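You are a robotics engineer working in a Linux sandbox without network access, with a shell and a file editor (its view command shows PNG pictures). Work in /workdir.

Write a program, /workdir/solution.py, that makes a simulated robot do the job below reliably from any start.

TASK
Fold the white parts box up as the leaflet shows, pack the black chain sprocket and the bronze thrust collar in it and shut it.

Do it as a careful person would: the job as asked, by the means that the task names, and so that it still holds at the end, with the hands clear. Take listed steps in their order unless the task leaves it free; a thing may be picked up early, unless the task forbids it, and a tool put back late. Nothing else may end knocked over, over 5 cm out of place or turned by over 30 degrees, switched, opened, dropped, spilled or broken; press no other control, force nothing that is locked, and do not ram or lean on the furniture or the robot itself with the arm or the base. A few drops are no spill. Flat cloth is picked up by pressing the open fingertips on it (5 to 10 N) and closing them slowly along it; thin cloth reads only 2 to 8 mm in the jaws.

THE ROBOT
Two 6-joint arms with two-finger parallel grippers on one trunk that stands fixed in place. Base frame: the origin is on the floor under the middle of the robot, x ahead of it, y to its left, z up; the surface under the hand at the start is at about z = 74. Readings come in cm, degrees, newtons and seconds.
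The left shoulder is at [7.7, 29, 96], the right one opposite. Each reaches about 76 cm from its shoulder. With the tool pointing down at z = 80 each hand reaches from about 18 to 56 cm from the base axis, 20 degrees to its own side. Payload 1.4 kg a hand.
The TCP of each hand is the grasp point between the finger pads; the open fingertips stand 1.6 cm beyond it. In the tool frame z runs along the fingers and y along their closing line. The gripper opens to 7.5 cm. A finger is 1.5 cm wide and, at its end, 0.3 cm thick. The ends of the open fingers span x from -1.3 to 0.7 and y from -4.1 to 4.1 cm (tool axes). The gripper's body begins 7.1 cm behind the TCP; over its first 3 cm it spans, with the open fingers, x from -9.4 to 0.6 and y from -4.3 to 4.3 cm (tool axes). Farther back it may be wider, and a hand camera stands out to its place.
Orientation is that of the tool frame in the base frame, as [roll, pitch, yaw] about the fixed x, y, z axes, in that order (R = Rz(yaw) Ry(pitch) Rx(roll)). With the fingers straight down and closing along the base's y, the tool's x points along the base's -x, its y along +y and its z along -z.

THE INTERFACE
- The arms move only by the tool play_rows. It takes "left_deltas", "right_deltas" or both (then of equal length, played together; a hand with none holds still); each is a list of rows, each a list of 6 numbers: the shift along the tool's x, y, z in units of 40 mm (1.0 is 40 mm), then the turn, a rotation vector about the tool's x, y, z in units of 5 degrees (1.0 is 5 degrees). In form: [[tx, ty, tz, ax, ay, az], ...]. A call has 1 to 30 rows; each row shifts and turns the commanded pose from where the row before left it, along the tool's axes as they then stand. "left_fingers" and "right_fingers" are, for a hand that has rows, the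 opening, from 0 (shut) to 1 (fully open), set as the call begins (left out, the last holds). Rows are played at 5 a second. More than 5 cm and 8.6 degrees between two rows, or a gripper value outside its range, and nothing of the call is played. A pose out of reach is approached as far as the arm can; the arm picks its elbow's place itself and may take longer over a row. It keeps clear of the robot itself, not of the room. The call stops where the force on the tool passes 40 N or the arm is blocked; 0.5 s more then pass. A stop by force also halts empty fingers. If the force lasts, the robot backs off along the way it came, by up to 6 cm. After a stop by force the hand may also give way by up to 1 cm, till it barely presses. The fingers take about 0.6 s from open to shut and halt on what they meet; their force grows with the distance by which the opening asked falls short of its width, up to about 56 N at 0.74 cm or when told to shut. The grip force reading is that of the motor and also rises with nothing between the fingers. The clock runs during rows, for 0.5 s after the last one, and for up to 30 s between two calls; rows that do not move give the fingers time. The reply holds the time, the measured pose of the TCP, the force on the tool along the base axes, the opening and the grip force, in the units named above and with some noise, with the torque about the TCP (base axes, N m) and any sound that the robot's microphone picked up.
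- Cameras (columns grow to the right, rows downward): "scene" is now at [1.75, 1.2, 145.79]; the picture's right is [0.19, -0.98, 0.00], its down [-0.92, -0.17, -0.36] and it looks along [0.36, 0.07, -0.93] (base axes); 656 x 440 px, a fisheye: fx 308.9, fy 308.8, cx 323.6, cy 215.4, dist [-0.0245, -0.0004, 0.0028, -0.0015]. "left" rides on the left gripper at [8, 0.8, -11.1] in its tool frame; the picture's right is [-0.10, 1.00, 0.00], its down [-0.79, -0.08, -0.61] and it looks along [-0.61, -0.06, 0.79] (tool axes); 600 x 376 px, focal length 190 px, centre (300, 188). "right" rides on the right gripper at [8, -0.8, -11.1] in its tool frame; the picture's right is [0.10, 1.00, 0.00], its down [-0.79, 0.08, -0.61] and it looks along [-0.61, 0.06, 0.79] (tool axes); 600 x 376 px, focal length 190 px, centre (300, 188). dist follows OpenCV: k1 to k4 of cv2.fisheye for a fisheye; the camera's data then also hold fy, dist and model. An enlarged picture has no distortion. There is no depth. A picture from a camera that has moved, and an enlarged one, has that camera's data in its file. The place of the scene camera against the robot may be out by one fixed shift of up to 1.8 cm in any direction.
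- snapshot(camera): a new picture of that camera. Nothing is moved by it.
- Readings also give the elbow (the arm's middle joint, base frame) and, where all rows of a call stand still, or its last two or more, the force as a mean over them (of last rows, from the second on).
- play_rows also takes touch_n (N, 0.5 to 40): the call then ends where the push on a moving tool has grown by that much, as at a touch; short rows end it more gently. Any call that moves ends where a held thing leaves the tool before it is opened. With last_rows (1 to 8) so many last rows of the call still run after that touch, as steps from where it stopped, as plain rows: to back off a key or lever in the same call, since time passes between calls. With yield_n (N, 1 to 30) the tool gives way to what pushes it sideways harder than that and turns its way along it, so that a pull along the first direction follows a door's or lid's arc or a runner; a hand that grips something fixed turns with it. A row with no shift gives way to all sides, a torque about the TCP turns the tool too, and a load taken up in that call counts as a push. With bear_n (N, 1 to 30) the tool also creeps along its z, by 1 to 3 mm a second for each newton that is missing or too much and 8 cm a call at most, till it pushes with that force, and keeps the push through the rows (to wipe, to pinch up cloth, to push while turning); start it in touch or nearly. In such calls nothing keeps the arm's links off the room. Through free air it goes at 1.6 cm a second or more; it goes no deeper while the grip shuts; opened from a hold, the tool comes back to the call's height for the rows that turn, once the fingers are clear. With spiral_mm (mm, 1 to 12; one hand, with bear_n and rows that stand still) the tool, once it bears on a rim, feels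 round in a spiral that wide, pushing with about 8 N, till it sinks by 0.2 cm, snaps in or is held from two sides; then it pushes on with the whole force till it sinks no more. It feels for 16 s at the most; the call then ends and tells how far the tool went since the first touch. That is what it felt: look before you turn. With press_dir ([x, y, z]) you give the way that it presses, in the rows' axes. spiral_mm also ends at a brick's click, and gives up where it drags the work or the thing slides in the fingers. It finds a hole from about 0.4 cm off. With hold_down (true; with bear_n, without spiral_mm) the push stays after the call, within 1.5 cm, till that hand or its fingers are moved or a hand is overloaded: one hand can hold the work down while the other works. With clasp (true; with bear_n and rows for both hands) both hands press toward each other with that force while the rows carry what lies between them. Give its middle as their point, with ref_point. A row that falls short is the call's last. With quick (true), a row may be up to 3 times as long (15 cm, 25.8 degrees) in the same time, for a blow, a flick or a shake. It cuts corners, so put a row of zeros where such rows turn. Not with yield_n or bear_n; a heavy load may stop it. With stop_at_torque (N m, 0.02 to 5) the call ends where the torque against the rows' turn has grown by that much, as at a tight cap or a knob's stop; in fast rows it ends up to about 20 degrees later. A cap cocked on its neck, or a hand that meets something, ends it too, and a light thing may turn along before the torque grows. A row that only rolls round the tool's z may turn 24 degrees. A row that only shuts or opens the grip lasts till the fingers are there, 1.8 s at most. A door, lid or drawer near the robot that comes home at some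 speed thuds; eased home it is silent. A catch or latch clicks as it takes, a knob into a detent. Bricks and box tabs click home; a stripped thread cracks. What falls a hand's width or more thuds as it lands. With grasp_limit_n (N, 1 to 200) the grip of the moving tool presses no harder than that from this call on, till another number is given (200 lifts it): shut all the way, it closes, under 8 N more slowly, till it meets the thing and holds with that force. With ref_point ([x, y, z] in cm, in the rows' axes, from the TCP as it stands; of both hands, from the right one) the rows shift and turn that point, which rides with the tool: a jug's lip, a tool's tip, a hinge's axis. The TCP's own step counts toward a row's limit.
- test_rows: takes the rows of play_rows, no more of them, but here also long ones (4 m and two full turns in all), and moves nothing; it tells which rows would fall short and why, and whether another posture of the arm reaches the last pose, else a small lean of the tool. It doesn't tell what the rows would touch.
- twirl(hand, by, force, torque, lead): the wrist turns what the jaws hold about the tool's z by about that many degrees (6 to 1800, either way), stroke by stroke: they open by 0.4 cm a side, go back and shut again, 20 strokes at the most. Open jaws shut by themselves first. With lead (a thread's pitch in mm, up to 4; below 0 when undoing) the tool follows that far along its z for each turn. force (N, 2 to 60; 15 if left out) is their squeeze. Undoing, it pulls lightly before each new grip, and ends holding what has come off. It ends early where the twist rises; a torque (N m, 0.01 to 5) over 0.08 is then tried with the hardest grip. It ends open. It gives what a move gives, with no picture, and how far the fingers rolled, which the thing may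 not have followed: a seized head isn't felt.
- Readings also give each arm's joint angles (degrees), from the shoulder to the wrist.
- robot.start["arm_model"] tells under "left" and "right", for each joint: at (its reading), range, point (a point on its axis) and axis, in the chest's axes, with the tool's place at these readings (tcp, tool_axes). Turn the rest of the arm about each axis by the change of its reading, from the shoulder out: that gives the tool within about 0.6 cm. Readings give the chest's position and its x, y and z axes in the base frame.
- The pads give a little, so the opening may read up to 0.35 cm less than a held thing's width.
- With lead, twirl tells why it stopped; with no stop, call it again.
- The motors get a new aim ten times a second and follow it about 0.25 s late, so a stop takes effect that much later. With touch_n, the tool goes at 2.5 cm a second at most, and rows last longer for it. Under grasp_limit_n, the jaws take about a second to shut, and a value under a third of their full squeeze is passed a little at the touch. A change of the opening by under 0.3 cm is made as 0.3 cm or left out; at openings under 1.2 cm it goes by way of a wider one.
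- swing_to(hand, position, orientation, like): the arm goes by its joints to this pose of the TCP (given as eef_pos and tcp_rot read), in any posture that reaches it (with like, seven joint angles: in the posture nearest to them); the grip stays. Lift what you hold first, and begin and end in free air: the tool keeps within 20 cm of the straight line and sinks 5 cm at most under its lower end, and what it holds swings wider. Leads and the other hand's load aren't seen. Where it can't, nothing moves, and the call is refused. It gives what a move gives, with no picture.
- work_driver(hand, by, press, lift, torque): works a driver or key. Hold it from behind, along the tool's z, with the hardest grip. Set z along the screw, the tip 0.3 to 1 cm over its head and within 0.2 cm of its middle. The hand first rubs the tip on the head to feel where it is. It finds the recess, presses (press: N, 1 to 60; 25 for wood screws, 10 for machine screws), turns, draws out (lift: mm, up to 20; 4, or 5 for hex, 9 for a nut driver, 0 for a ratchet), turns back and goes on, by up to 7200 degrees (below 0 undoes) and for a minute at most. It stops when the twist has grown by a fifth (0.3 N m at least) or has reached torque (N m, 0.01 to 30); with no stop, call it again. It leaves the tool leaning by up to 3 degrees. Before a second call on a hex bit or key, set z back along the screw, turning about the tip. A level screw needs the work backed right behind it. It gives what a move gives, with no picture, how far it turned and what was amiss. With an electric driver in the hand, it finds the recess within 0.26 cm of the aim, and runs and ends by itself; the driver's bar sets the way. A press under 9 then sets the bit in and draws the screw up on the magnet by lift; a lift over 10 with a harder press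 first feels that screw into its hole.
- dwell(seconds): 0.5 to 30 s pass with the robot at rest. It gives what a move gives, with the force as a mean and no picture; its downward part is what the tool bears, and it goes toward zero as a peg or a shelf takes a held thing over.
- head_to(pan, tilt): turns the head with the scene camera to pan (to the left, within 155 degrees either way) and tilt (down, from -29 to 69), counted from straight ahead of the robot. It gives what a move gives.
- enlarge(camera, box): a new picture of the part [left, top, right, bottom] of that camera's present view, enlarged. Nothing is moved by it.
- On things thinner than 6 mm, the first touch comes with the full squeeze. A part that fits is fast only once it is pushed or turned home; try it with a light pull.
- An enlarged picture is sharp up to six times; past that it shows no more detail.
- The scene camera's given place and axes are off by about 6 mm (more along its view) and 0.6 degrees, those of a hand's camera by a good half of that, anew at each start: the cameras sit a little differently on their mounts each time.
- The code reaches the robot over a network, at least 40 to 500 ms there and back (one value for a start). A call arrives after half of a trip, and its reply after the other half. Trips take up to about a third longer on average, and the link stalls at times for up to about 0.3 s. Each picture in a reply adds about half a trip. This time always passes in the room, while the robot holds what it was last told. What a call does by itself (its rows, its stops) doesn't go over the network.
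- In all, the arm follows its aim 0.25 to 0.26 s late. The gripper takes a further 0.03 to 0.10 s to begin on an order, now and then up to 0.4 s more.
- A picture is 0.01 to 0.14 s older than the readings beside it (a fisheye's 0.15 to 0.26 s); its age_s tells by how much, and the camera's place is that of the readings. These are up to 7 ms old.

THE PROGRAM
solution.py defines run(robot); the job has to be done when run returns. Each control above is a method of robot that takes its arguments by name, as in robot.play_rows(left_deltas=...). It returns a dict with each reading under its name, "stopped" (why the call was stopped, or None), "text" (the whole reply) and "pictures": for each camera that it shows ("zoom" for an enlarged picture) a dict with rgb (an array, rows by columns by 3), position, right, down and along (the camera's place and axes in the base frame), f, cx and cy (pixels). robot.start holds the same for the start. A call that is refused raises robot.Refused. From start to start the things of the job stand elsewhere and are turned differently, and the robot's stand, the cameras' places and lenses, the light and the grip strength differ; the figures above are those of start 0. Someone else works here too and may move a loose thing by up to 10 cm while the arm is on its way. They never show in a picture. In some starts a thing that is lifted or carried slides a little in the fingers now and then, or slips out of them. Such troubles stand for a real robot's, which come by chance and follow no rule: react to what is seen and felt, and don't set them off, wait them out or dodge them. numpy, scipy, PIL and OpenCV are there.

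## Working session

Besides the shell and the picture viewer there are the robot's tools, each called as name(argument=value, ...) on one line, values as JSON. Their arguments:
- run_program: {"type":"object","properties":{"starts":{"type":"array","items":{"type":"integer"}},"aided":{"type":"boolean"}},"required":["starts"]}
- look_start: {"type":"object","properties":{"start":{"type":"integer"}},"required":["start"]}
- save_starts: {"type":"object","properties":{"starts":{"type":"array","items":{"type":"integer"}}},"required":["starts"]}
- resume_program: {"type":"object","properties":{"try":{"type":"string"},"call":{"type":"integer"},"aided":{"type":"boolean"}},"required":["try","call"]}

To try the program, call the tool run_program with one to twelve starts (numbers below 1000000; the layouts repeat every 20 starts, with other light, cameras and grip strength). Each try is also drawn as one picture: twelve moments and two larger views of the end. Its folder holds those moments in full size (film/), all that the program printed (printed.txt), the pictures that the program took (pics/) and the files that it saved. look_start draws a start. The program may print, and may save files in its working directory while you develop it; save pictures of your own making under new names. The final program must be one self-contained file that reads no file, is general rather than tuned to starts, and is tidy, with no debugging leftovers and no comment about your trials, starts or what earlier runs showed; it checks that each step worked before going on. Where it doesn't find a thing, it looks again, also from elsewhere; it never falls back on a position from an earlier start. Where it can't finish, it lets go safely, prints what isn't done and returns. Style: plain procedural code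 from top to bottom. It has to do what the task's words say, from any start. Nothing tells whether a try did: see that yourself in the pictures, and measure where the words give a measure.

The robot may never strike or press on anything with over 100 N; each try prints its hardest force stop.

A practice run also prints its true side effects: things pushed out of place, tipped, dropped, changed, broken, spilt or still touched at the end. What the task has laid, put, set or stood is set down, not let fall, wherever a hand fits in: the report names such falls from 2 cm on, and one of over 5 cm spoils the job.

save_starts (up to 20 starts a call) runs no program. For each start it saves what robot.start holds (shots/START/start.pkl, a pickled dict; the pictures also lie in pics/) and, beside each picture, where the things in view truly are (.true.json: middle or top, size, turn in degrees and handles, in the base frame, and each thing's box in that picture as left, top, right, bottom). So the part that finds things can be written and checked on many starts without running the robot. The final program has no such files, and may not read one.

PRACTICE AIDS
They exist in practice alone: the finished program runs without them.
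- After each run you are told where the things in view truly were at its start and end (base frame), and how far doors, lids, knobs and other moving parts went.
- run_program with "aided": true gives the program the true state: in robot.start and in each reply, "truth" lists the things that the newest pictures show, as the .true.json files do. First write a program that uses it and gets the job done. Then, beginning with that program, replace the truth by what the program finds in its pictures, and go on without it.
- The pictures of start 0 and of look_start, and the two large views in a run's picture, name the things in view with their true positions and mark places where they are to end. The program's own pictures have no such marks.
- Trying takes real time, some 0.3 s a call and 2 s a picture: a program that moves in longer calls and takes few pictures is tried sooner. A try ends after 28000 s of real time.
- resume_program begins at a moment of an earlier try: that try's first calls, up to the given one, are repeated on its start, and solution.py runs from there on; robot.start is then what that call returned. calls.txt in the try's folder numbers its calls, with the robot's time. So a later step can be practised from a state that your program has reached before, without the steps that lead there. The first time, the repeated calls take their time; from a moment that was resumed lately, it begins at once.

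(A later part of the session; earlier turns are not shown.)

```bash
cd /workdir; cat src/d_vision.py src/e_plan.py
```

```text
# ---------------------------------------------------------------- seeing the box

def make_view(name, picture):
    """A picture, its camera's data and the state of the arms as it was taken."""
    red, green, blue = np.moveaxis(picture["rgb"].astype(np.float32), 2, 0)
    return SimpleNamespace(
        name=name, rgb=picture["rgb"], dist=picture.get("dist"),
        white=cv2.GaussianBlur(np.maximum(np.minimum(green, blue) - 0.5 * red, 0), (0, 0), 0.6),
        f=np.array([picture["f"], picture.get("fy", picture["f"])]),
        centre=np.array([picture["cx"], picture["cy"]]) - 0.5,
        p=np.array(picture["position"], float),
        R=Rotation.from_matrix(np.array([picture[k] for k in ("right", "down", "along")]).T).as_matrix(),
        arms={arm.hand: (arm.q, arm.sent - arm.q, arm.opening) for arm in S.arms.values()})


def link_angles(arm, q, pull, x):
    """Where the links truly are when the motors read q and are pulled that far further."""
    return q + x[MOUNT[arm.hand]][:6] + sag(arm, q) - BACKLASH * np.clip(pull, -0.03, 0.03)


def turning(axes, pivots):
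    """Twists (turn, then shift of the origin) of rotations about these lines."""
    return np.c_[axes, np.cross(pivots, axes)]


def shifting(axes):
    return np.c_[0 * axes, axes]


def camera_pose(view, x):
    """The camera's true place and axes, and how each entry of the estimate would move it."""
    twists, mount = np.zeros((len(x), 6)), x[MOUNT[view.name]][-6:]
    if view.name == "scene":
        eye, axes, frame = view.p + mount[:3], matrix(mount[3:]) @ view.R, np.eye(3)
        twists[PLAY] = np.r_[shifting(frame) * 5, turning(frame, eye) * 0.05]
    else:
        arm, (q, pull, _) = S.arms[view.name], view.arms[view.name]
        _, _, p, R = forward(arm, q)
        points, joint_axes, tcp, frame = forward(arm, link_angles(arm, q, pull, x) + x[PLAY])
        eye = tcp + frame @ ((view.p - p) @ R + mount[:3])
        axes = frame @ matrix(mount[3:]) @ R.T @ view.R
        twists[PLAY] = twists[MOUNT[view.name]][:6] = turning(joint_axes, points)
    twists[MOUNT[view.name]][-6:] = np.r_[shifting(frame.T), turning(frame.T, eye)]
    return eye, axes, twists


def project(view, eye, axes, points):
    x, y, z = np.moveaxis((points - eye) @ axes, -1, 0)
    if view.dist is None:
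        scale = 1 / np.maximum(z, 0.1)
    else:
        r = np.maximum(np.hypot(x, y), 1e-9)
        t = np.arctan2(r, z)
        scale = t * np.polyval([*view.dist[::-1], 1], t * t) / r
    return np.stack([x * scale, y * scale], -1) * view.f + view.centre


def sample(image, pixels):
    return map_coordinates(image, [pixels[..., 1], pixels[..., 0]], order=1, mode="nearest")


def in_plain_view(view, x, eye, points, pixels):
    """Which points lie in the picture and are hidden by neither arm."""
    height, width = view.white.shape
    free = np.all((pixels > 4) & (pixels < [width - 5, height - 5]), -1) & ~behind_fingers(view, pixels)
    rays = (points - eye) / norm(points - eye)[..., None]
    for hand, (q, pull, opening) in view.arms.items():
        if hand != view.name:
            centres, radii = balls(S.arms[hand], link_angles(S.arms[hand], q, pull, x), opening)
            along = np.clip(rays @ (centres - eye).T, 0, norm(points - eye)[..., None])
            free &= np.all(norm(centres - eye) ** 2 - along ** 2 > (radii + 0.8) ** 2, -1)
    return free


def behind_fingers(view, pixels):
    """Which pixels of a hand's camera its own gripper may fill."""
    rows, across = pixels[..., 1], abs(pixels[..., 0] - 300)
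    if view.name == "scene":
        return np.zeros(rows.shape, bool)
    half_width = np.interp(rows, [150, 200, 240, 275, 376], [12, 38, 70, 125, 135])
    opening = view.arms[view.name][2]
    between = (rows < 238) & (across < 6.3 * opening - 8)
    return (rows > 150) & (across < half_width + 9 * opening) & ~between


def panels_on_rays(frames, eye, points, margin):
    """Whether another panel lies before, or behind, each rim point as seen from the eye."""
    before, behind = np.zeros((2, len(points)), bool)
    for k, (R, t) in enumerate(zip(*frames[:2])):
        start, rays = (eye - t) @ R, (points - eye) @ R
        reach = -start[2] / np.where(abs(rays[:, 2]) < 1e-6, 1e-6, rays[:, 2])
        outline = np.array(PANELS[NAMES[k]][3])
        sides = np.roll(outline, -1, axis=0) - outline
        outward = sides[:, ::-1] * [1, -1] / norm(sides)[:, None]
        beyond = (start + rays * reach[:, None])[:, :2] @ outward.T - (outline * outward).sum(1)
        hit = (beyond.max(1) < margin) & (EDGE_PANEL != k) & (reach > 0)
        before |= hit & (reach < 1)
        behind |= hit & (reach >= 1)
    return before, behind


def edges_in_view(view, x, doubtful=()):
    """The rims that should show as steps from white to dark, but for those that doubtful creases move."""
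    frames, (eye, axes, twists) = panel_frames(x), camera_pose(view, x)
    R = frames[0][EDGE_PANEL]
    points = np.einsum("nij,nj->ni", R, EDGE) + frames[1][EDGE_PANEL]
    outward, to_eye = np.einsum("nij,nj->ni", R, EDGE_OUT), (eye - points) / norm(eye - points)[:, None]
    face = R[:, :, 2] * np.sign(np.where(EDGE_FOLDED, (to_eye * R[:, :, 2]).sum(1), EDGE[:, 2]))[:, None]
    face_on, cut_on = (to_eye * face).sum(1), (to_eye * outward).sum(1)
    darkward = outward * face_on[:, None] - face * cut_on[:, None]
    rounded = points + 1.1 * HALF_CARD * darkward * (EDGE_FOLDED / norm(darkward))[:, None]
    pixels = project(view, eye, axes, points)
    slopes = np.stack([project(view, eye, axes, points + 0.01 * e) - pixels for e in np.eye(3)], -1) * 100
    along = np.einsum("nij,nj->ni", slopes, np.cross(face, outward))
    across = along[:, ::-1] * [1, -1] / (norm(along)[:, None] + 1e-9)
    across *= np.sign(np.einsum("ni,nij,nj->n", across, slopes, darkward))[:, None]
    gradient = np.einsum("ni,nij->nj", across, slopes)
    cut_width = -2 * HALF_CARD * (gradient * face).sum(1)
    beside = 2.5 * gradient / (norm(gradient)[:, None] ** 2 + 1e-9)
    hidden = panels_on_rays(frames, eye, rounded, 0.15)[0]
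    covered, backed = panels_on_rays(frames, eye, rounded + beside, 0.15)
    white = (face_on > 0.15) | panels_on_rays(frames, eye, points - beside, -0.15)[1]
    on_table = eye[0] + to_eye[:, 0] * (eye[2] - TABLE) / -np.maximum(to_eye[:, 2], 0.01) > S.table_edge + 2
    clear = ~hidden & ~covered & ~MOVES[:, [NAMES.index(name) for name in doubtful]].any(1)[EDGE_PANEL]
    lit = ~EDGE_FOLDED | (face[:, 2] > 0.5) | (points[:, 2] > TABLE + 5.4)
    outline = clear & (face_on > 0.15) & ~backed & on_table & lit
    seen = (outline | clear & white & (cut_width > 1.5) & ~EDGE_FOLDED) & ((points - eye) @ axes[:, 2] > 2)
    seen &= in_plain_view(view, x, eye, points, pixels)
    box = np.zeros_like(twists)
    box[:2], box[2:17] = shifting(np.eye(3)[:2]), turning(*frames[2:])
    wrench = np.c_[np.cross(points, gradient), gradient]
    jacobian = wrench @ (box - twists).T
    jacobian[:, CREASES] *= MOVES[EDGE_PANEL, 1:]
    glare = to_eye[:, 2] < 0.55  # the table behind these may shine as brightly as the card
    return SimpleNamespace(seen=seen, glare=glare, outline=outline, points=points, outward=outward,
                           pixels=pixels, across=across, jacobian=jacobian)


def find_steps(view, pixels, across, reach):
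    """The offset and height of the best step from white to dark within reach of each pixel."""
    half = max(2, int(reach / 2))
    offsets = np.arange(-2 * reach - half, 2 * reach + half + 1) * 0.5
    line, along = pixels[:, None] + across[:, None] * offsets[:, None], across[:, None, ::-1] * [1, -1]
    profiles = np.mean([sample(view.white, line + k * along) for k in (-2, 0, 2)], 0)
    kernel = np.r_[np.ones(half), 0, -np.ones(half)] / half
    steps = np.lib.stride_tricks.sliding_window_view(profiles, len(kernel), axis=1) @ kernel
    offsets = offsets[half:-half]
    best = np.clip((steps * (1 - 0.3 * (offsets / reach) ** 2)).argmax(1), 1, len(offsets) - 2)
    low, peak, high = (steps[np.arange(len(best)), best + k] for k in (-1, 0, 1))
    return offsets[best] + np.clip(0.25 * (low - high) / np.minimum(low - 2 * peak + high, -1e-6), -0.5, 0.5), peak


def fit(view, x, prior, covariance, reaches, doubtful=()):
    """Moves the estimate x until the edges lie on the picture's. Also tells which of them do."""
    trust = np.linalg.inv(covariance)
    for reach in reaches:
        edges = edges_in_view(view, x, doubtful)
        offset, height = find_steps(view, edges.pixels, edges.across, reach)
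        found = edges.seen & (height > max(8, 0.3 * np.percentile(np.r_[0, height[edges.seen]], 80)))
        J, change = edges.jacobian, np.zeros(len(x))
        for scale in np.maximum(0.5, reach * 0.5 * 0.7 ** np.arange(5)):
            weight = 0.15 * found / (1 + ((offset - J @ change) / scale) ** 2) ** 2 / scale ** 2
            information = (J.T * weight) @ J + trust
            change = np.linalg.solve(information, (J.T * weight) @ offset + trust @ (prior - x))
        x = x + change
    return x, np.linalg.inv(information), found | edges.seen & ~edges.glare, found & (abs(offset - J @ change) < 1)


def start_estimate(x, y, yaw):
    hand = np.r_[np.radians([2, 2, 2, 2.5, 2.5, 2.5]), 0.35, 0.3, 0.4, np.radians([0.4] * 3)]
    S.x = np.r_[x, y, yaw, np.zeros(50)]
    S.cov = np.diag(np.r_[2, 2, 0.05, [0.002] * 14, hand, hand, [1.2] * 3, [0.012] * 3, [1] * 6] ** 2)


def loosen(slots, spread):
    """Makes the estimate that much less sure of these entries."""
    S.cov[slots, slots] += np.diag(np.broadcast_to(np.square(spread), np.shape(S.x[slots])))


def fingertip_pixel(view, expected):
    """The apex of the dark finger that points up the picture near this pixel, or None."""
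    corner = np.round(expected).astype(int) - 16
    patch = view.rgb[corner[1]:corner[1] + 36, corner[0]:corner[0] + 33, 0].astype(np.float32)
    patch = cv2.GaussianBlur(cv2.resize(patch, None, fx=4, fy=4, interpolation=cv2.INTER_CUBIC), (0, 0), 2)
    finger, ground = np.percentile(patch[-8:], 10), np.median(patch)
    labels = cv2.connectedComponents((patch < (finger + ground) / 2).astype(np.uint8))[1]
    rows, columns = np.nonzero(labels == labels[-1, patch[-1].argmin()])
    if ground < 1.6 * finger or rows.min() < 4 or np.sum(rows == rows.min() + 12) > 28:
        return None
    return corner + (np.array([columns[rows < rows.min() + 5].mean(), rows.min() - 0.5]) - 1.5) / 4


def fit_fingertips(view):
    """Places a hand's camera against its own fingertips."""
    arm, slots = S.arms[view.name], np.r_[MOUNT[view.name]][6:]
    _, _, p, R = forward(arm, link_angles(arm, *view.arms[arm.hand][:2], S.x) + S.x[PLAY])
    for side in (-1, 1):
        tip = p + R @ (APEX * [1, side, 1] + [0, side * arm.opening / 2, 0])
        expected, *moved = [project(view, *camera_pose(view, x)[:2], tip)
                            for x in [S.x, *(S.x + 1e-4 * np.eye(len(S.x))[slots])]]
        found = fingertip_pixel(view, expected)
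        if found is not None:
            J = np.zeros((2, len(S.x)))
            J[:, slots] = (moved - expected).T / 1e-4
            gain = S.cov @ J.T @ np.linalg.inv(J @ S.cov @ J.T + 0.4 ** 2 * np.eye(2))
            S.x, S.cov = S.x + gain @ (found - expected), S.cov - gain @ J @ S.cov


APEX = np.array([0.6, 0.15, 1.6])


def search_pose(view, x, shift, turn, step, doubtful=()):
    """Tries the box in all places this near to x; gives the one where its outline shows best."""
    edges, (eye, axes, _) = edges_in_view(view, x, doubtful), camera_pose(view, x)
    chosen = np.nonzero(edges.outline & ((EDGE_PANEL > 0) | (step < 0.6)))[0][::2]
    rim = edges.points[chosen] - [*x[:2], 0]
    outward = edges.outward[chosen] * np.where(EDGE_PANEL[chosen] > 0, 0.8 * step, 0.24)[:, None]
    rows, columns = np.indices(view.white.shape)
    light = np.pad(np.log(view.white + 5), 1, constant_values=np.nan)
    light[1:-1, 1:-1][behind_fingers(view, np.stack([columns, rows], -1))] = np.nan
    steps = np.arange(-(shift // step), shift // step + 1) * step
    places = np.stack(np.meshgrid(steps, steps, [0]), -1).reshape(-1, 1, 3)
    best, pose = -np.inf, x[POSE]
    for yaw in np.arange(-(turn // (3 * step)), turn // (3 * step) + 1) * 3 * step:
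        sides = []
        for side in (-1.3, 1):
            points = (rim + side * outward) @ spin(2, np.radians(yaw)).T + places + [*x[:2], 0]
            pixels = np.clip(project(view, eye, axes, points) + 1.5, 0, np.array(light.shape[::-1]) - 1).astype(int)
            sides.append(light[pixels[..., 1], pixels[..., 0]])
        score = np.nansum(np.clip(sides[0] - sides[1], -0.2, 0.4) - 0.1, 1) - 0.05 * norm(places[:, 0])
        if score.max() - 0.01 * abs(yaw) > best:
            best, pose = score.max() - 0.01 * abs(yaw), x[POSE] + places[score.argmax(), 0] + [0, 0, np.radians(yaw)]
    return np.r_[pose, x[3:]]


def search_angles(view, x, ranges):
    """Tries these creases at all angles in their ranges; gives the estimate where the edges show best."""
    grid = list(product(*[np.linspace(low, high, int((high - low) / 3) + 1) for low, high in ranges.values()]))
    trials, heights = np.tile(x, (len(grid), 1)), []
    trials[:, [SLOT[name] for name in ranges]] = np.radians(grid)
    for trial in trials:
        edges = edges_in_view(view, trial)
        offset, height = find_steps(view, edges.pixels[edges.seen], edges.across[edges.seen], 3)
        heights.append(height * np.exp(-(offset / 2.5) ** 2))
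    full = 0.7 * np.percentile(np.concatenate(heights + [[15]]), 90)
    scores = [np.sum(np.clip(height / full, 0, 1) - 0.4) for height in heights]
    return trials[np.argmax(scores - 1.5 * abs(trials - x).sum(1))]


def forget(slots, spread):
    S.cov[slots] = S.cov[:, slots] = 0
    loosen(slots, spread)


def match(view, creases, cov, roughly):
    """A new estimate that suits the picture, with the share of the edges that it finds."""
    x, prior, cov = S.x.copy(), S.x.copy(), cov.copy()
    if roughly:
        x = fit(view, search_pose(view, x, 6, 9, 0.75), prior, cov, (16, 12))[0]
    elif cov[0, 0] > 0.5:
        x = search_pose(view, x, min(5, 2 * cov[0, 0] ** 0.5), 100 * cov[2, 2] ** 0.5, 0.5, creases)
    x = fit(view, x, prior, cov, (9, 5, 3), creases)[0]
    for wall in dict.fromkeys(lineage(name)[-2] for name in creases):
        x = search_angles(view, x, {name: creases[name] for name in creases if wall in lineage(name)})
    for slot in map(SLOT.get, creases):
        prior[slot] = x[slot]
        cov[slot] = cov[:, slot] = 0
        cov[slot, slot] = 0.01
    x, cov, seen, good = fit(view, x, prior, cov, (4, 3, 2))
    return SimpleNamespace(x=x, cov=cov, good=good, share=good.sum() / max(seen.sum(), 50))


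def see(view, creases, roughly=False):
    """Updates the estimate from a picture; creases gives ranges for those whose angles are in doubt."""
    S.x[PLAY] = 0
    forget(PLAY, np.radians([0.1, 0.1, 0.1, 0.25, 0.25, 0.25]))
    loosen(CREASES, 0.02 * (S.x[CREASES] > 0.1))
    best = match(view, creases, S.cov, roughly)
    if best.share < 0.8:
        loosen(POSE, [1.5, 1.5, 0.07])
        best = max(best, match(view, creases, S.cov, roughly), key=lambda found: found.share)
    if best.share < (0.55 if angle("front") > 45 else 0.68):
        return False
    S.x, S.cov, S.good, S.share = best.x, best.cov, best.good, best.share
    return True


# ---------------------------------------------------------------- placing the box within the arms' reach

def room_gap(points):
    """Distance from the robot's own base plate, from the leaflet and from the higher bench at the table's end."""
    x, y, z = np.moveaxis(points, -1, 0)
    plate = np.stack([x - 17.8, z - 86.5], -1)
    plate = norm(np.maximum(plate, 0)) + np.minimum(plate.max(-1), 0)
    along, behind, up = np.moveaxis((points - S.leaflet.foot) @ S.leaflet.axes, -1, 0)
    leaflet = np.max([-behind, abs(along) - S.leaflet.half_width, up - 32], 0) - 0.7
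    return np.min([plate, leaflet, np.max([S.table_edge + 26 - x, y - S.table_end - 3, z - 100], 0)], 0)


def parts_gap(points):
    """Distance from the parts that lie on the table."""
    gaps = [norm(points - [*place, TABLE]) - 2.8 for place in S.parts]
    return np.min(gaps + [np.full(points.shape[:-1], 99)], 0)


def blank_rims(boxes):
    """Points along the blank's edges with the box in each of these places."""
    turns, shifts = panel_frames(np.r_[0, 0, 0, S.x[3:]])[:2]
    rim = (np.einsum("nij,nj->ni", turns[EDGE_PANEL], EDGE) + shifts[EDGE_PANEL])[::8]
    return (spin(2, boxes[:, None, 2]) @ rim[..., None])[..., 0] + np.c_[boxes[:, :2], 0 * boxes[:, 0]][:, None]


def margins(way, boxes):
    """How easily (1 is enough) the arms take a way's poses with the box in each of these places."""
    turn, shift = spin(2, boxes[:, None, 2]), np.c_[boxes[:, :2], np.full(len(boxes), TABLE)][:, None]
    aims = []
    for arm, poses, _ in way.poses:
        points, R = map(np.array, zip(*poses))
        aims.append(aims_for(arm, (turn @ points[..., None])[..., 0] + shift, turn @ R))
    margin = np.min([slack(arm, q).min(1) / 4 for (arm, _, _), q in zip(way.poses, aims)], 0)
    for group in np.array_split(np.nonzero(margin > 0)[0], len(boxes) // 100 + 1):
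        if not len(group):
            continue
        bodies = [balls(arm, q[group], opening) for (arm, _, opening), q in zip(way.poses, aims)]
        gaps = [(np.minimum(room_gap(centres), parts_gap(centres)) - radii).min((1, 2)) for centres, radii in bodies]
        if len(bodies) == 2:
            (a, radii), (b, _) = bodies
            gaps.append((norm(a[:, :, :, None] - b[:, :, None]) - radii[:, None] - radii).min((1, 2, 3)) - 4.5)
        margin[group] = np.minimum(margin[group], np.min(gaps, 0))
    return margin


def blank_margins(boxes):
    """How well (1 is enough) the blank lies on the table and clear of other things in these places."""
    points = blank_rims(boxes)
    height = points[..., 2] - TABLE
    under_plate = np.where(height < 4, 5, 1) * (points[..., 0] < 25)
    gaps = np.minimum(room_gap(points + under_plate[..., None] * [1, 0, 0]), parts_gap(points) - 1.2 - 0.9 * height)
    spine = spin(2, boxes[:, None, 2])[..., :2, :2] @ np.array(mirrored([(6, -14), (6, 24)]))[..., None]
    on_table = spine[..., 0] + boxes[:, None, :2] - [S.table_edge, S.table_end]
    return np.minimum(gaps.min(1), on_table.min((1, 2)))


SLIP = 0.2  # how much farther pressing fingertips go than the blank under them


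def walls_up():
    return [s for s in (-1, 1) if angle(("side", s)) > 60]


def ways_to_shift():
    """Holds for moving the box: on a side wall or, while there is none, on its floor."""
    holds = [(np.array([s * 8, 0, 3.2]), pointing(heading)) for s in walls_up() for heading in (90, 270)]
    holds = holds or [(np.array([0, 0, 0.3]), pointing(heading)) for heading in (0, 90, 180, 270)]
    return [SimpleNamespace(arm=arm, hold=(point, R), ready=(np.r_[point[:2], 9], R),
                            poses=[(arm, [(point, R), (np.r_[point[:2], 9], R)], 6)])
            for arm in S.arms.values() for point, R in holds]


def drag(way, goal):
    """Slides the flat blank there under the open fingertips."""
    shift, press = np.r_[goal[:2] - S.x[:2], 0], 9
    touch_down(way.arm, way.hold, press)
    way.arm.force = 0.6 * press * shift / max(norm(shift), 3) - [0, 0, press]
    S.x[POSE] += (1 + SLIP) * shift
    move(way.arm, [way.hold])
    move(way.arm, [way.hold], force=[0, 0, -press], rows=2)
    move(way.arm, [(way.hold[0] + [0, 0, 0.3], way.hold[1])], force=[0, 0, 0], rows=2)
    S.x[POSE] -= SLIP * shift
    forget(POSE, [2.2, 2.2, 0.1])


def carry(way, goal):
    """Slides and turns the box there by a side wall."""
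    move(way.arm, [way.hold], opening=5)
    move(way.arm, [way.hold], opening=0, rows=4, grasp_limit_n=45)
    if way.arm.opening > 1:
        raise Failed("the side wall isn't in the fingers")
    S.x[POSE] = goal
    move(way.arm, [way.hold], turn_speed=20)
    move(way.arm, [way.hold], opening=4, rows=2)
    forget(POSE, [1.2, 1.2, 0.07])


def station(ways):
    """The best of these ways to do a step, after moving the box to where there is a good one."""
    for least in (1, 0.7, 0.5, 0.4, 0.3, 0.2):
        here = S.x[None, POSE]
        ease = [margins(way, here)[0] for way in ways]
        if min(max(ease), blank_margins(here)[0] + 1.5) > least or angle("back") > 40:
            return ways[np.argmax(ease)]
        yaws = S.x[2] + np.radians(np.arange(-48, 49, 8) if walls_up() else 0)
        boxes = np.stack(np.meshgrid(np.arange(26, 47, 1.5), np.arange(-12, 36, 3.0), yaws), -1).reshape(-1, 3)
        boxes = boxes[(blank_margins(boxes) > 0.7) & (blank_margins((boxes + here) / 2) > min(0, *blank_margins(here)))]
        holds = ways_to_shift()
        ends = boxes + (0 if walls_up() else SLIP) * (boxes - here)
        reach = np.array([np.minimum(margins(hold, ends), margins(hold, here)) for hold in holds])
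        suited = reach.max(0) > 0.7
        if not suited.any():
            break
        score = 100 * suited - 0.025 * norm(boxes[:, :2] - here[:, :2]) - abs(boxes[:, 2] - here[:, 2])
        for step, weight in zip([ways] + S.next_steps, (1, 0.5, 0.5, 0.5, 0.5)):
            ease = np.max([margins(way, boxes[suited]) for way in step], 0)
            score[suited] += weight * np.clip(ease, -10 * (step is ways), 2.5)
            suited[suited] = ease > 1.5
        hold = holds[reach[:, score.argmax()].argmax()]
        travel(hold.arm, *hold.ready, OPEN)
        look(hold.arm)
        (carry if walls_up() else drag)(hold, boxes[score.argmax()])
        move(hold.arm, [hold.ready])
        look(hold.arm)
    raise Failed("the box can't be brought within reach")


def arrive(ways):
    """The way to do a step, with its hand over its place and the box seen from there."""
    for least in (0.45, 0.25, 0):
        last = S.way if S.doubt and any(way is S.way for way in ways) else None
        S.way = way = last or station(ways)
        travel(way.arm, *way.ready, OPEN)
        look(way.arm)
        if margins(way, S.x[None, POSE])[0] > least or angle("back") > 40:
            return way
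    raise Failed("the box doesn't stay within reach")
```

```bash
cd /workdir; cat src/f_look.py src/g_fold.py
```

```text
# ---------------------------------------------------------------- looking about

HEAD_POSES = ((10, 62), (-10, 55), (30, 68))  # pan and tilt


def picture(camera):
    return make_view(camera, S.robot.snapshot(camera=camera)["pictures"][camera])


def overview(pan, tilt):
    """A picture of the table from the head, with both arms out of the way."""
    for arm in S.arms.values():
        park(arm)
    read(S.robot.head_to(pan=pan, tilt=tilt))
    return picture("scene")


def from_above(view, xs, ys, height=0):
    """The picture's colours on a level grid over the table, the grid, and where it is in view."""
    points = np.stack(np.meshgrid(xs, ys, TABLE + height, indexing="ij"), -1)[:, :, 0]
    eye, axes, _ = camera_pose(view, S.x)
    pixels = project(view, eye, axes, points)
    colours = cv2.remap(view.rgb, pixels.astype(np.float32), None, cv2.INTER_LINEAR) + 5.0
    return colours, points[..., :2], in_plain_view(view, S.x, eye, points, pixels)


def largest(mask):
    mask = cv2.morphologyEx(mask.astype(np.uint8), cv2.MORPH_OPEN, np.ones((3, 3)))
    _, labels, stats, _ = cv2.connectedComponentsWithStats(mask, connectivity=4)
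    if len(stats) < 2:
        raise Failed("the table and the leaflet aren't seen")
    return labels == 1 + stats[1:, cv2.CC_STAT_AREA].argmax()


def survey(view):
    """Finds the table's near and right edges and the leaflet's foot, by their tints beside the blank's."""
    colours, grid, _ = from_above(view, np.arange(8, 85, 0.5), np.arange(-55, 65, 0.5))
    warmth = colours[..., 0] / colours[..., 2]
    warmth /= np.median(warmth[norm(grid - S.x[:2]) < 7])
    wood = largest(warmth > 1.3)
    S.table_edge = np.percentile(grid[wood.argmax(0), 0, 0][wood.sum(0) > 40], 30)
    S.table_end = np.median(grid[0, wood.argmax(1), 1][wood.sum(1) > 40])
    hull = cv2.convexHull(grid[largest((warmth < 0.87) & (grid[..., 0] > S.table_edge + 10))].astype(np.float32))
    corners = cv2.approxPolyDP(hull, 1.2, True)[:, 0]
    sides = np.roll(corners, -1, axis=0) - corners
    k = np.argmin(sides[:, 1] + corners[:, 0] + sides[:, 0] / 2)
    S.leaflet = SimpleNamespace(foot=np.r_[corners[k] + sides[k] / 2, TABLE], half_width=norm(sides[k]) / 2 + 2,
                                axes=spin(2, np.arctan2(sides[k, 1], sides[k, 0])) @ spin(0, np.radians(-20)))


def find_discs(view, xs, ys, least=0.29):
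    """The places of round, dark or yellow things of the parts' size on the table, the plainest first."""
    colours, grid, free = from_above(view, xs, ys, 0.5)
    light = np.log(np.dstack([colours, (colours[..., 2] / colours[..., 0]) ** 1.6]))
    across, along = np.meshgrid(*[np.arange(-4.5, 4.6, xs[1] - xs[0])] * 2)
    radius, sector = np.hypot(across, along), np.arctan2(across, along) // (np.pi / 4) % 8

    def mean(image, zone):
        return cv2.filter2D(image, -1, zone / zone.sum(), borderType=cv2.BORDER_REPLICATE)

    inside = [mean(light, (abs(radius - 1.9) < 0.6) & (sector == k)) for k in range(8)]
    around = [mean(light, (abs(radius - 3.4) < 0.6) & (sector == k)) for k in range(8)]
    contrast = np.sort(np.minimum(np.subtract(around, inside), 1), 0)
    score = (contrast[:2].mean(0) + contrast.mean(0)).max(-1) / 2 * (mean(free * 1.0, radius < 3.2) > 0.9)
    places = []
    while score.max() > least and len(places) < 3:
        best = grid.reshape(-1, 2)[score.argmax()]
        weight = np.maximum(score - 0.8 * score.max(), 0) * (norm(grid - best) < 2)
        places.append((grid * weight[..., None]).sum((0, 1)) / weight.sum())
        score[norm(grid - best) < 5] = 0
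    return places


def find_box(shift, turn):
    """Finds the box from the head, up to so many cm and degrees from where it is thought to be."""
    for pan, tilt in HEAD_POSES:
        view, before = overview(pan, tilt), S.x.copy()
        S.x = search_pose(view, S.x, shift, turn, 1.4, S.doubt)
        forget(POSE, [2, 2, 0.08])
        if see(view, S.doubt):
            S.doubt, S.way = {name: (angle(name) - 15, angle(name) + 15) for name in S.doubt}, None
            return view
        S.x = before
    raise Failed("the box isn't found")


def find_parts(count):
    """Finds up to so many parts on the table from the head, and lists the darker one first."""
    S.parts = []
    for pan, tilt in HEAD_POSES * (count > 0):
        view = overview(pan, tilt)
        places = find_discs(view, np.arange(S.table_edge, 75, 0.4), np.arange(S.table_end, 55, 0.4))
        places = [place for place in places if room_gap(np.r_[place, TABLE]) > 1 and norm(place - S.x[:2]) > 9][:count]
        places.sort(key=lambda place: from_above(view, *(place[:, None] + np.arange(-2, 2.1)))[0][..., 0].mean())
        S.parts = max(S.parts, places, key=len)
        if len(places) == count:
            return


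def look(arm):
    """Finds the box and the angles of the creases in doubt with this hand's camera, if need be from higher up."""
    aim, seen = arm.aim, see(picture(arm.hand), S.doubt)
    if not seen:
        rise(arm, pose_at(arm, aim)[0][2] - TABLE + 6)
        seen = see(picture(arm.hand), S.doubt)
        glide(arm, aim)
    if not seen:
        raise Failed("the box isn't seen")
    S.doubt = {}


def calibrate(arm):
    """Learns how a hand and its camera are off their readings, by looking at the blank in several ways."""
    side, found = -arm.sign, 0
    middle = np.array([31, side * np.clip(side * S.x[1], -2, 28), TABLE + 10])
    for shift, turn, lean, towards in (([0, 3, 3], 0, 0, 0), ([3, 6, 0], -70, 15, 180), ([-1, 0, 0], 15, 20, 90),
                                       ([-2, 5, -2], -80, 15, 0)):
        glide(arm, aims_for(arm, middle + np.multiply(shift, [1, side, 1]),
                            pointing(180 + side * turn, lean, side * towards)), opening=OPEN)
        view = picture(arm.hand)
        fit_fingertips(view)
        found += see(view, {}, roughly=found < 2)
    park(arm)
    if found < 2:
        raise Failed(f"the {arm.hand} hand's camera doesn't make out the blank")


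def get_ready(robot):
    """Parks the arms and finds the things on the table."""
    S.robot, S.arms = robot, {hand: make_arm(robot.start, hand) for hand in HANDS}
    S.safe_height, S.next_steps, S.parts, S.doubt, S.way, S.heard = 8, [], [], {}, None, ""
    S.table_edge, S.table_end, S.leaflet = 10, -100, SimpleNamespace(foot=0, axes=np.eye(3), half_width=0)
    read(robot.start)
    start_estimate(38, 15, 0)
    for arm in S.arms.values():
        swing(arm, parked(arm, 0))
    survey(find_box(22, 180))
    find_parts(2)
    if len(S.parts) < 2:
        raise Failed("a part isn't found")


# ---------------------------------------------------------------- folding flaps that lie on the table

KEPT = 0.59  # the share of a bend that a crease keeps when it has been held for some seconds
HOLD_ROWS = 22
MOST_LEAN = 42
PINCH_LEAN = -12


def arc(start, end, step=5.5):
    return np.linspace(start, end, int(abs(end - start) / step) + 2)


def expect(name, degrees):
    """Notes about where a crease should now rest, and that the box may have shifted."""
    S.x[SLOT[name]] = np.radians(degrees)
    loosen(POSE, [0.75, 0.75, 0.03])


def leaning(work, lean):
    """The tool with its fingers closing across the crease and its top leaning inwards."""
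    return pointing(work.heading, lean, np.degrees(np.arctan2(-work.out[1], -work.out[0])))


def slope(work, degrees):
    return work.out * np.cos(np.radians(degrees)) + [0, 0, np.sin(np.radians(degrees))]


def pinned(work, inside, lean, opening, up=0):
    """The pose with the inner fingertip on the card, that far inside the crease."""
    point = work.origin - inside * work.out + [0, 0, 2 * HALF_CARD + up]
    return point + slope(work, lean) * opening / 2, leaning(work, lean)


def on_flap(work, radius, degrees):
    """The pose with the fingers along the flap."""
    return work.origin + [0, 0, HALF_CARD] + radius * slope(work, degrees), leaning(work, degrees - 90)


def ways_to_fold(name, low_only=False):
    """Each hand and heading that might work across this flap's crease."""
    _, at, out, outline = PANELS[name]
    ways, out = [], np.array([*out, 0.0])
    for arm in S.arms.values():
        for heading in (90, 270) if out[0] else (0, 180):
            along = [0, 22 * (name[0] == "wing"), 0] + 3.2 * (name == "flap") * pointing(heading)[:, 0]
            work = SimpleNamespace(arm=arm, name=name, heading=heading, out=out, origin=along + [*at, 0],
                                   length=((np.array(outline) - at) @ out[:2]).max())
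            poses = [pinned(work, 1, -7, OPEN), pinned(work, 2, -3, OPEN, 10), pinned(work, 1, MOST_LEAN, 6.5)]
            if not low_only:
                poses += [on_flap(work, r, 90 + PINCH_LEAN) for r in (2, 8)] + [pinned(work, 4.4, 32, 1.5)]
                poses += [on_flap(work, 2.5, 90 + MOST_LEAN), round_edge(work, 22)[0]]
            work.poses, work.ready = [(arm, poses, 6)], poses[1]
            ways.append(work)
    return ways


def pin(work, inside, lean, force):
    """Sets the open fingers across the flap and presses the inner one on the card."""
    move(work.arm, [pinned(work, inside, lean, OPEN, up) for up in (6, 1)], opening=OPEN)
    move(work.arm, [pinned(work, inside, lean, OPEN, -0.3)], speed=2, force=[0, 0, -4], rows=4)
    move(work.arm, [pinned(work, inside, lean, OPEN)], force=[0, 0, -force], rows=6)


def unpin(work, inside, lean):
    move(work.arm, [pinned(work, inside, max(lean - 6, -2), OPEN)], opening=OPEN, force=[0, 0, -4], rows=3)
    move(work.arm, [pinned(work, inside, 15, OPEN, 4)], force=[0, 0, 0])
    expect(work.name, 25)


def pick_up(work, tilt):
    """Spans a flat flap with the fingertips, one in its crease and one at its edge, and tips it up."""
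    arm, span, away = work.arm, work.length - 0.6, work.origin - to_box(work.arm.base, DOWN)[0]
    far = work.out @ away / norm(away)  # under load the tool tips towards the robot
    lean = np.interp(angle(work.name), [0, 15], [tilt - 4.6 + 0.7 * far, -1])
    with suppress(Failed):
        pin(work, OPEN - 0.55 - work.length, lean, 23 + 3 * far)
        move(arm, [pinned(work, 0.55 + 0.15 * far, lean, span + 0.52)], rows=5, opening=span)
        for goal, turn_speed in ((4, 7), (MOST_LEAN, 20)):
            if arm.opening > span + 0.07:
                poses, lean = [pinned(work, 0.5, x, span + 0.42 - x / 60) for x in arc(lean, goal)[1:]], goal
                move(arm, poses, turn_speed=turn_speed, force=[0, 0, goal / 10 - 21 - 3 * far])
        if lean == MOST_LEAN:
            move(arm, poses[-1:], force=[0, 0, -13], rows=HOLD_ROWS)
    unpin(work, 0.8, lean)


def prise(work, most):
    """Pins the blank with one fingertip and levers a low flap up with the other, at most to this angle."""
    arm, reach = work.arm, work.length * np.cos(np.radians(angle(work.name)))
    inside = OPEN - 0.55 - reach
    pin(work, inside, -1, 22)
    narrowest = np.cos(np.radians([MOST_LEAN, most - MOST_LEAN])) @ [inside, work.length]
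    move(arm, [pinned(work, inside, -1, OPEN - 0.55)], rows=4, opening=narrowest, grasp_limit_n=10)
    gap = max(arm.opening, work.length + 0.5)
    poses = [pinned(work, gap - reach, x, gap - x / 60) for x in arc(4, MOST_LEAN)]
    move(arm, poses[:1], turn_speed=7, force=[0, 0, np.clip(arm.felt[2] - 22, -3, 5) - 22])
    move(arm, poses, force=[0, 0, arm.force[2] + 4])
    move(arm, poses[-1:], force=[0, 0, -14], rows=HOLD_ROWS)
    unpin(work, gap - reach, MOST_LEAN)


def round_edge(work, degrees):
    """The pose with the fingers round the edge of a flap at this angle, their opening and their depth."""
    R, edge = leaning(work, PINCH_LEAN), on_flap(work, work.length, degrees)[0]
    depth = np.clip(edge[2] - 1, 1, 2.3)
    gap = depth * np.tan(np.radians(90 + PINCH_LEAN - degrees)) + 0.4
    return (edge + depth * R[:, 2] - slope(work, PINCH_LEAN) * gap / 2, R), gap + 2, depth


def bend(work, top):
    """Pinches a raised flap by its edge and bends it that far. Tells whether the fingers got hold of it."""
    (tips, R), opening, depth = round_edge(work, angle(work.name))
    arm, radius = work.arm, work.length - depth
    move(arm, [(tips - (depth + 2) * R[:, 2], R), (tips, R)], opening=opening)
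    move(arm, [(tips, R)], opening=0, rows=4, grasp_limit_n=20)
    if arm.opening > 1:
        move(arm, [(tips, R)], opening=opening, rows=2)
        move(arm, [(tips - (depth + 2) * R[:, 2], R)])
        return False
    move(arm, [on_flap(work, radius, x) for x in arc(90 + PINCH_LEAN, top)], force=[0, 0, -4], opening=0, grasp_limit_n=45)
    move(arm, [on_flap(work, radius, top)], rows=HOLD_ROWS)
    move(arm, [on_flap(work, radius, x) for x in arc(top, 90 + PINCH_LEAN)], force=[0, 0, 0])
    move(arm, [on_flap(work, radius, 90 + PINCH_LEAN)], opening=4, rows=2)
    move(arm, [on_flap(work, work.length + 1, 90 + PINCH_LEAN)])
    expect(work.name, KEPT * top)
    return True


def press_over(work, top):
    """Pins the blank with one fingertip, closes the other over a standing flap and holds it bent."""
    arm = work.arm
    inside = min(OPEN - 0.8 - work.length * np.cos(np.radians(angle(work.name))), 4.5)
    pin(work, inside, 0, 16)
    for degrees, lean, rows in ((90, 15, 3), (122, 32, 3), (top, 32, 30), (122, 32, 3), (70, 10, 3)):
        a, b = np.radians([degrees, lean])
        gap = inside * np.cos(b) + work.length * np.cos(a - b)
        if degrees > 90 + lean:
            gap = (inside * np.sin(a) + HALF_CARD * (1 + np.cos(a))) / np.sin(a - b)
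        move(arm, [pinned(work, inside, lean, gap)], opening=gap - 0.2, rows=rows, grasp_limit_n=30)
    move(arm, [pinned(work, inside, 10, gap, 0.5), pinned(work, inside, 0, gap, 6)], force=[0, 0, 0])
    expect(work.name, KEPT * top)


def fold_flap(ways, least, most=172):
    """Raises a flap off the table and overbends it, at most so far, until it stays at no less than this angle."""
    name, top, too_low = ways[0].name, None, 38
    for tilt in (0, 1.5, -1.5, 3) * 4:
        work = arrive(ways)
        start = angle(name)
        if start > least:
            return
        S.doubt = {name: (0, 120)}
        if start < 13:
            pick_up(work, tilt)
        elif start < too_low:
            prise(work, most)
        elif start < 56:
            too_low = too_low if bend(work, min(most, 90 + MOST_LEAN)) else 56
        else:
            top = min(top + (least + 5 - start) / KEPT if top else (least + 5) / KEPT, most)
            press_over(work, top)
    raise Failed(f"the {name} won't stay up")
```

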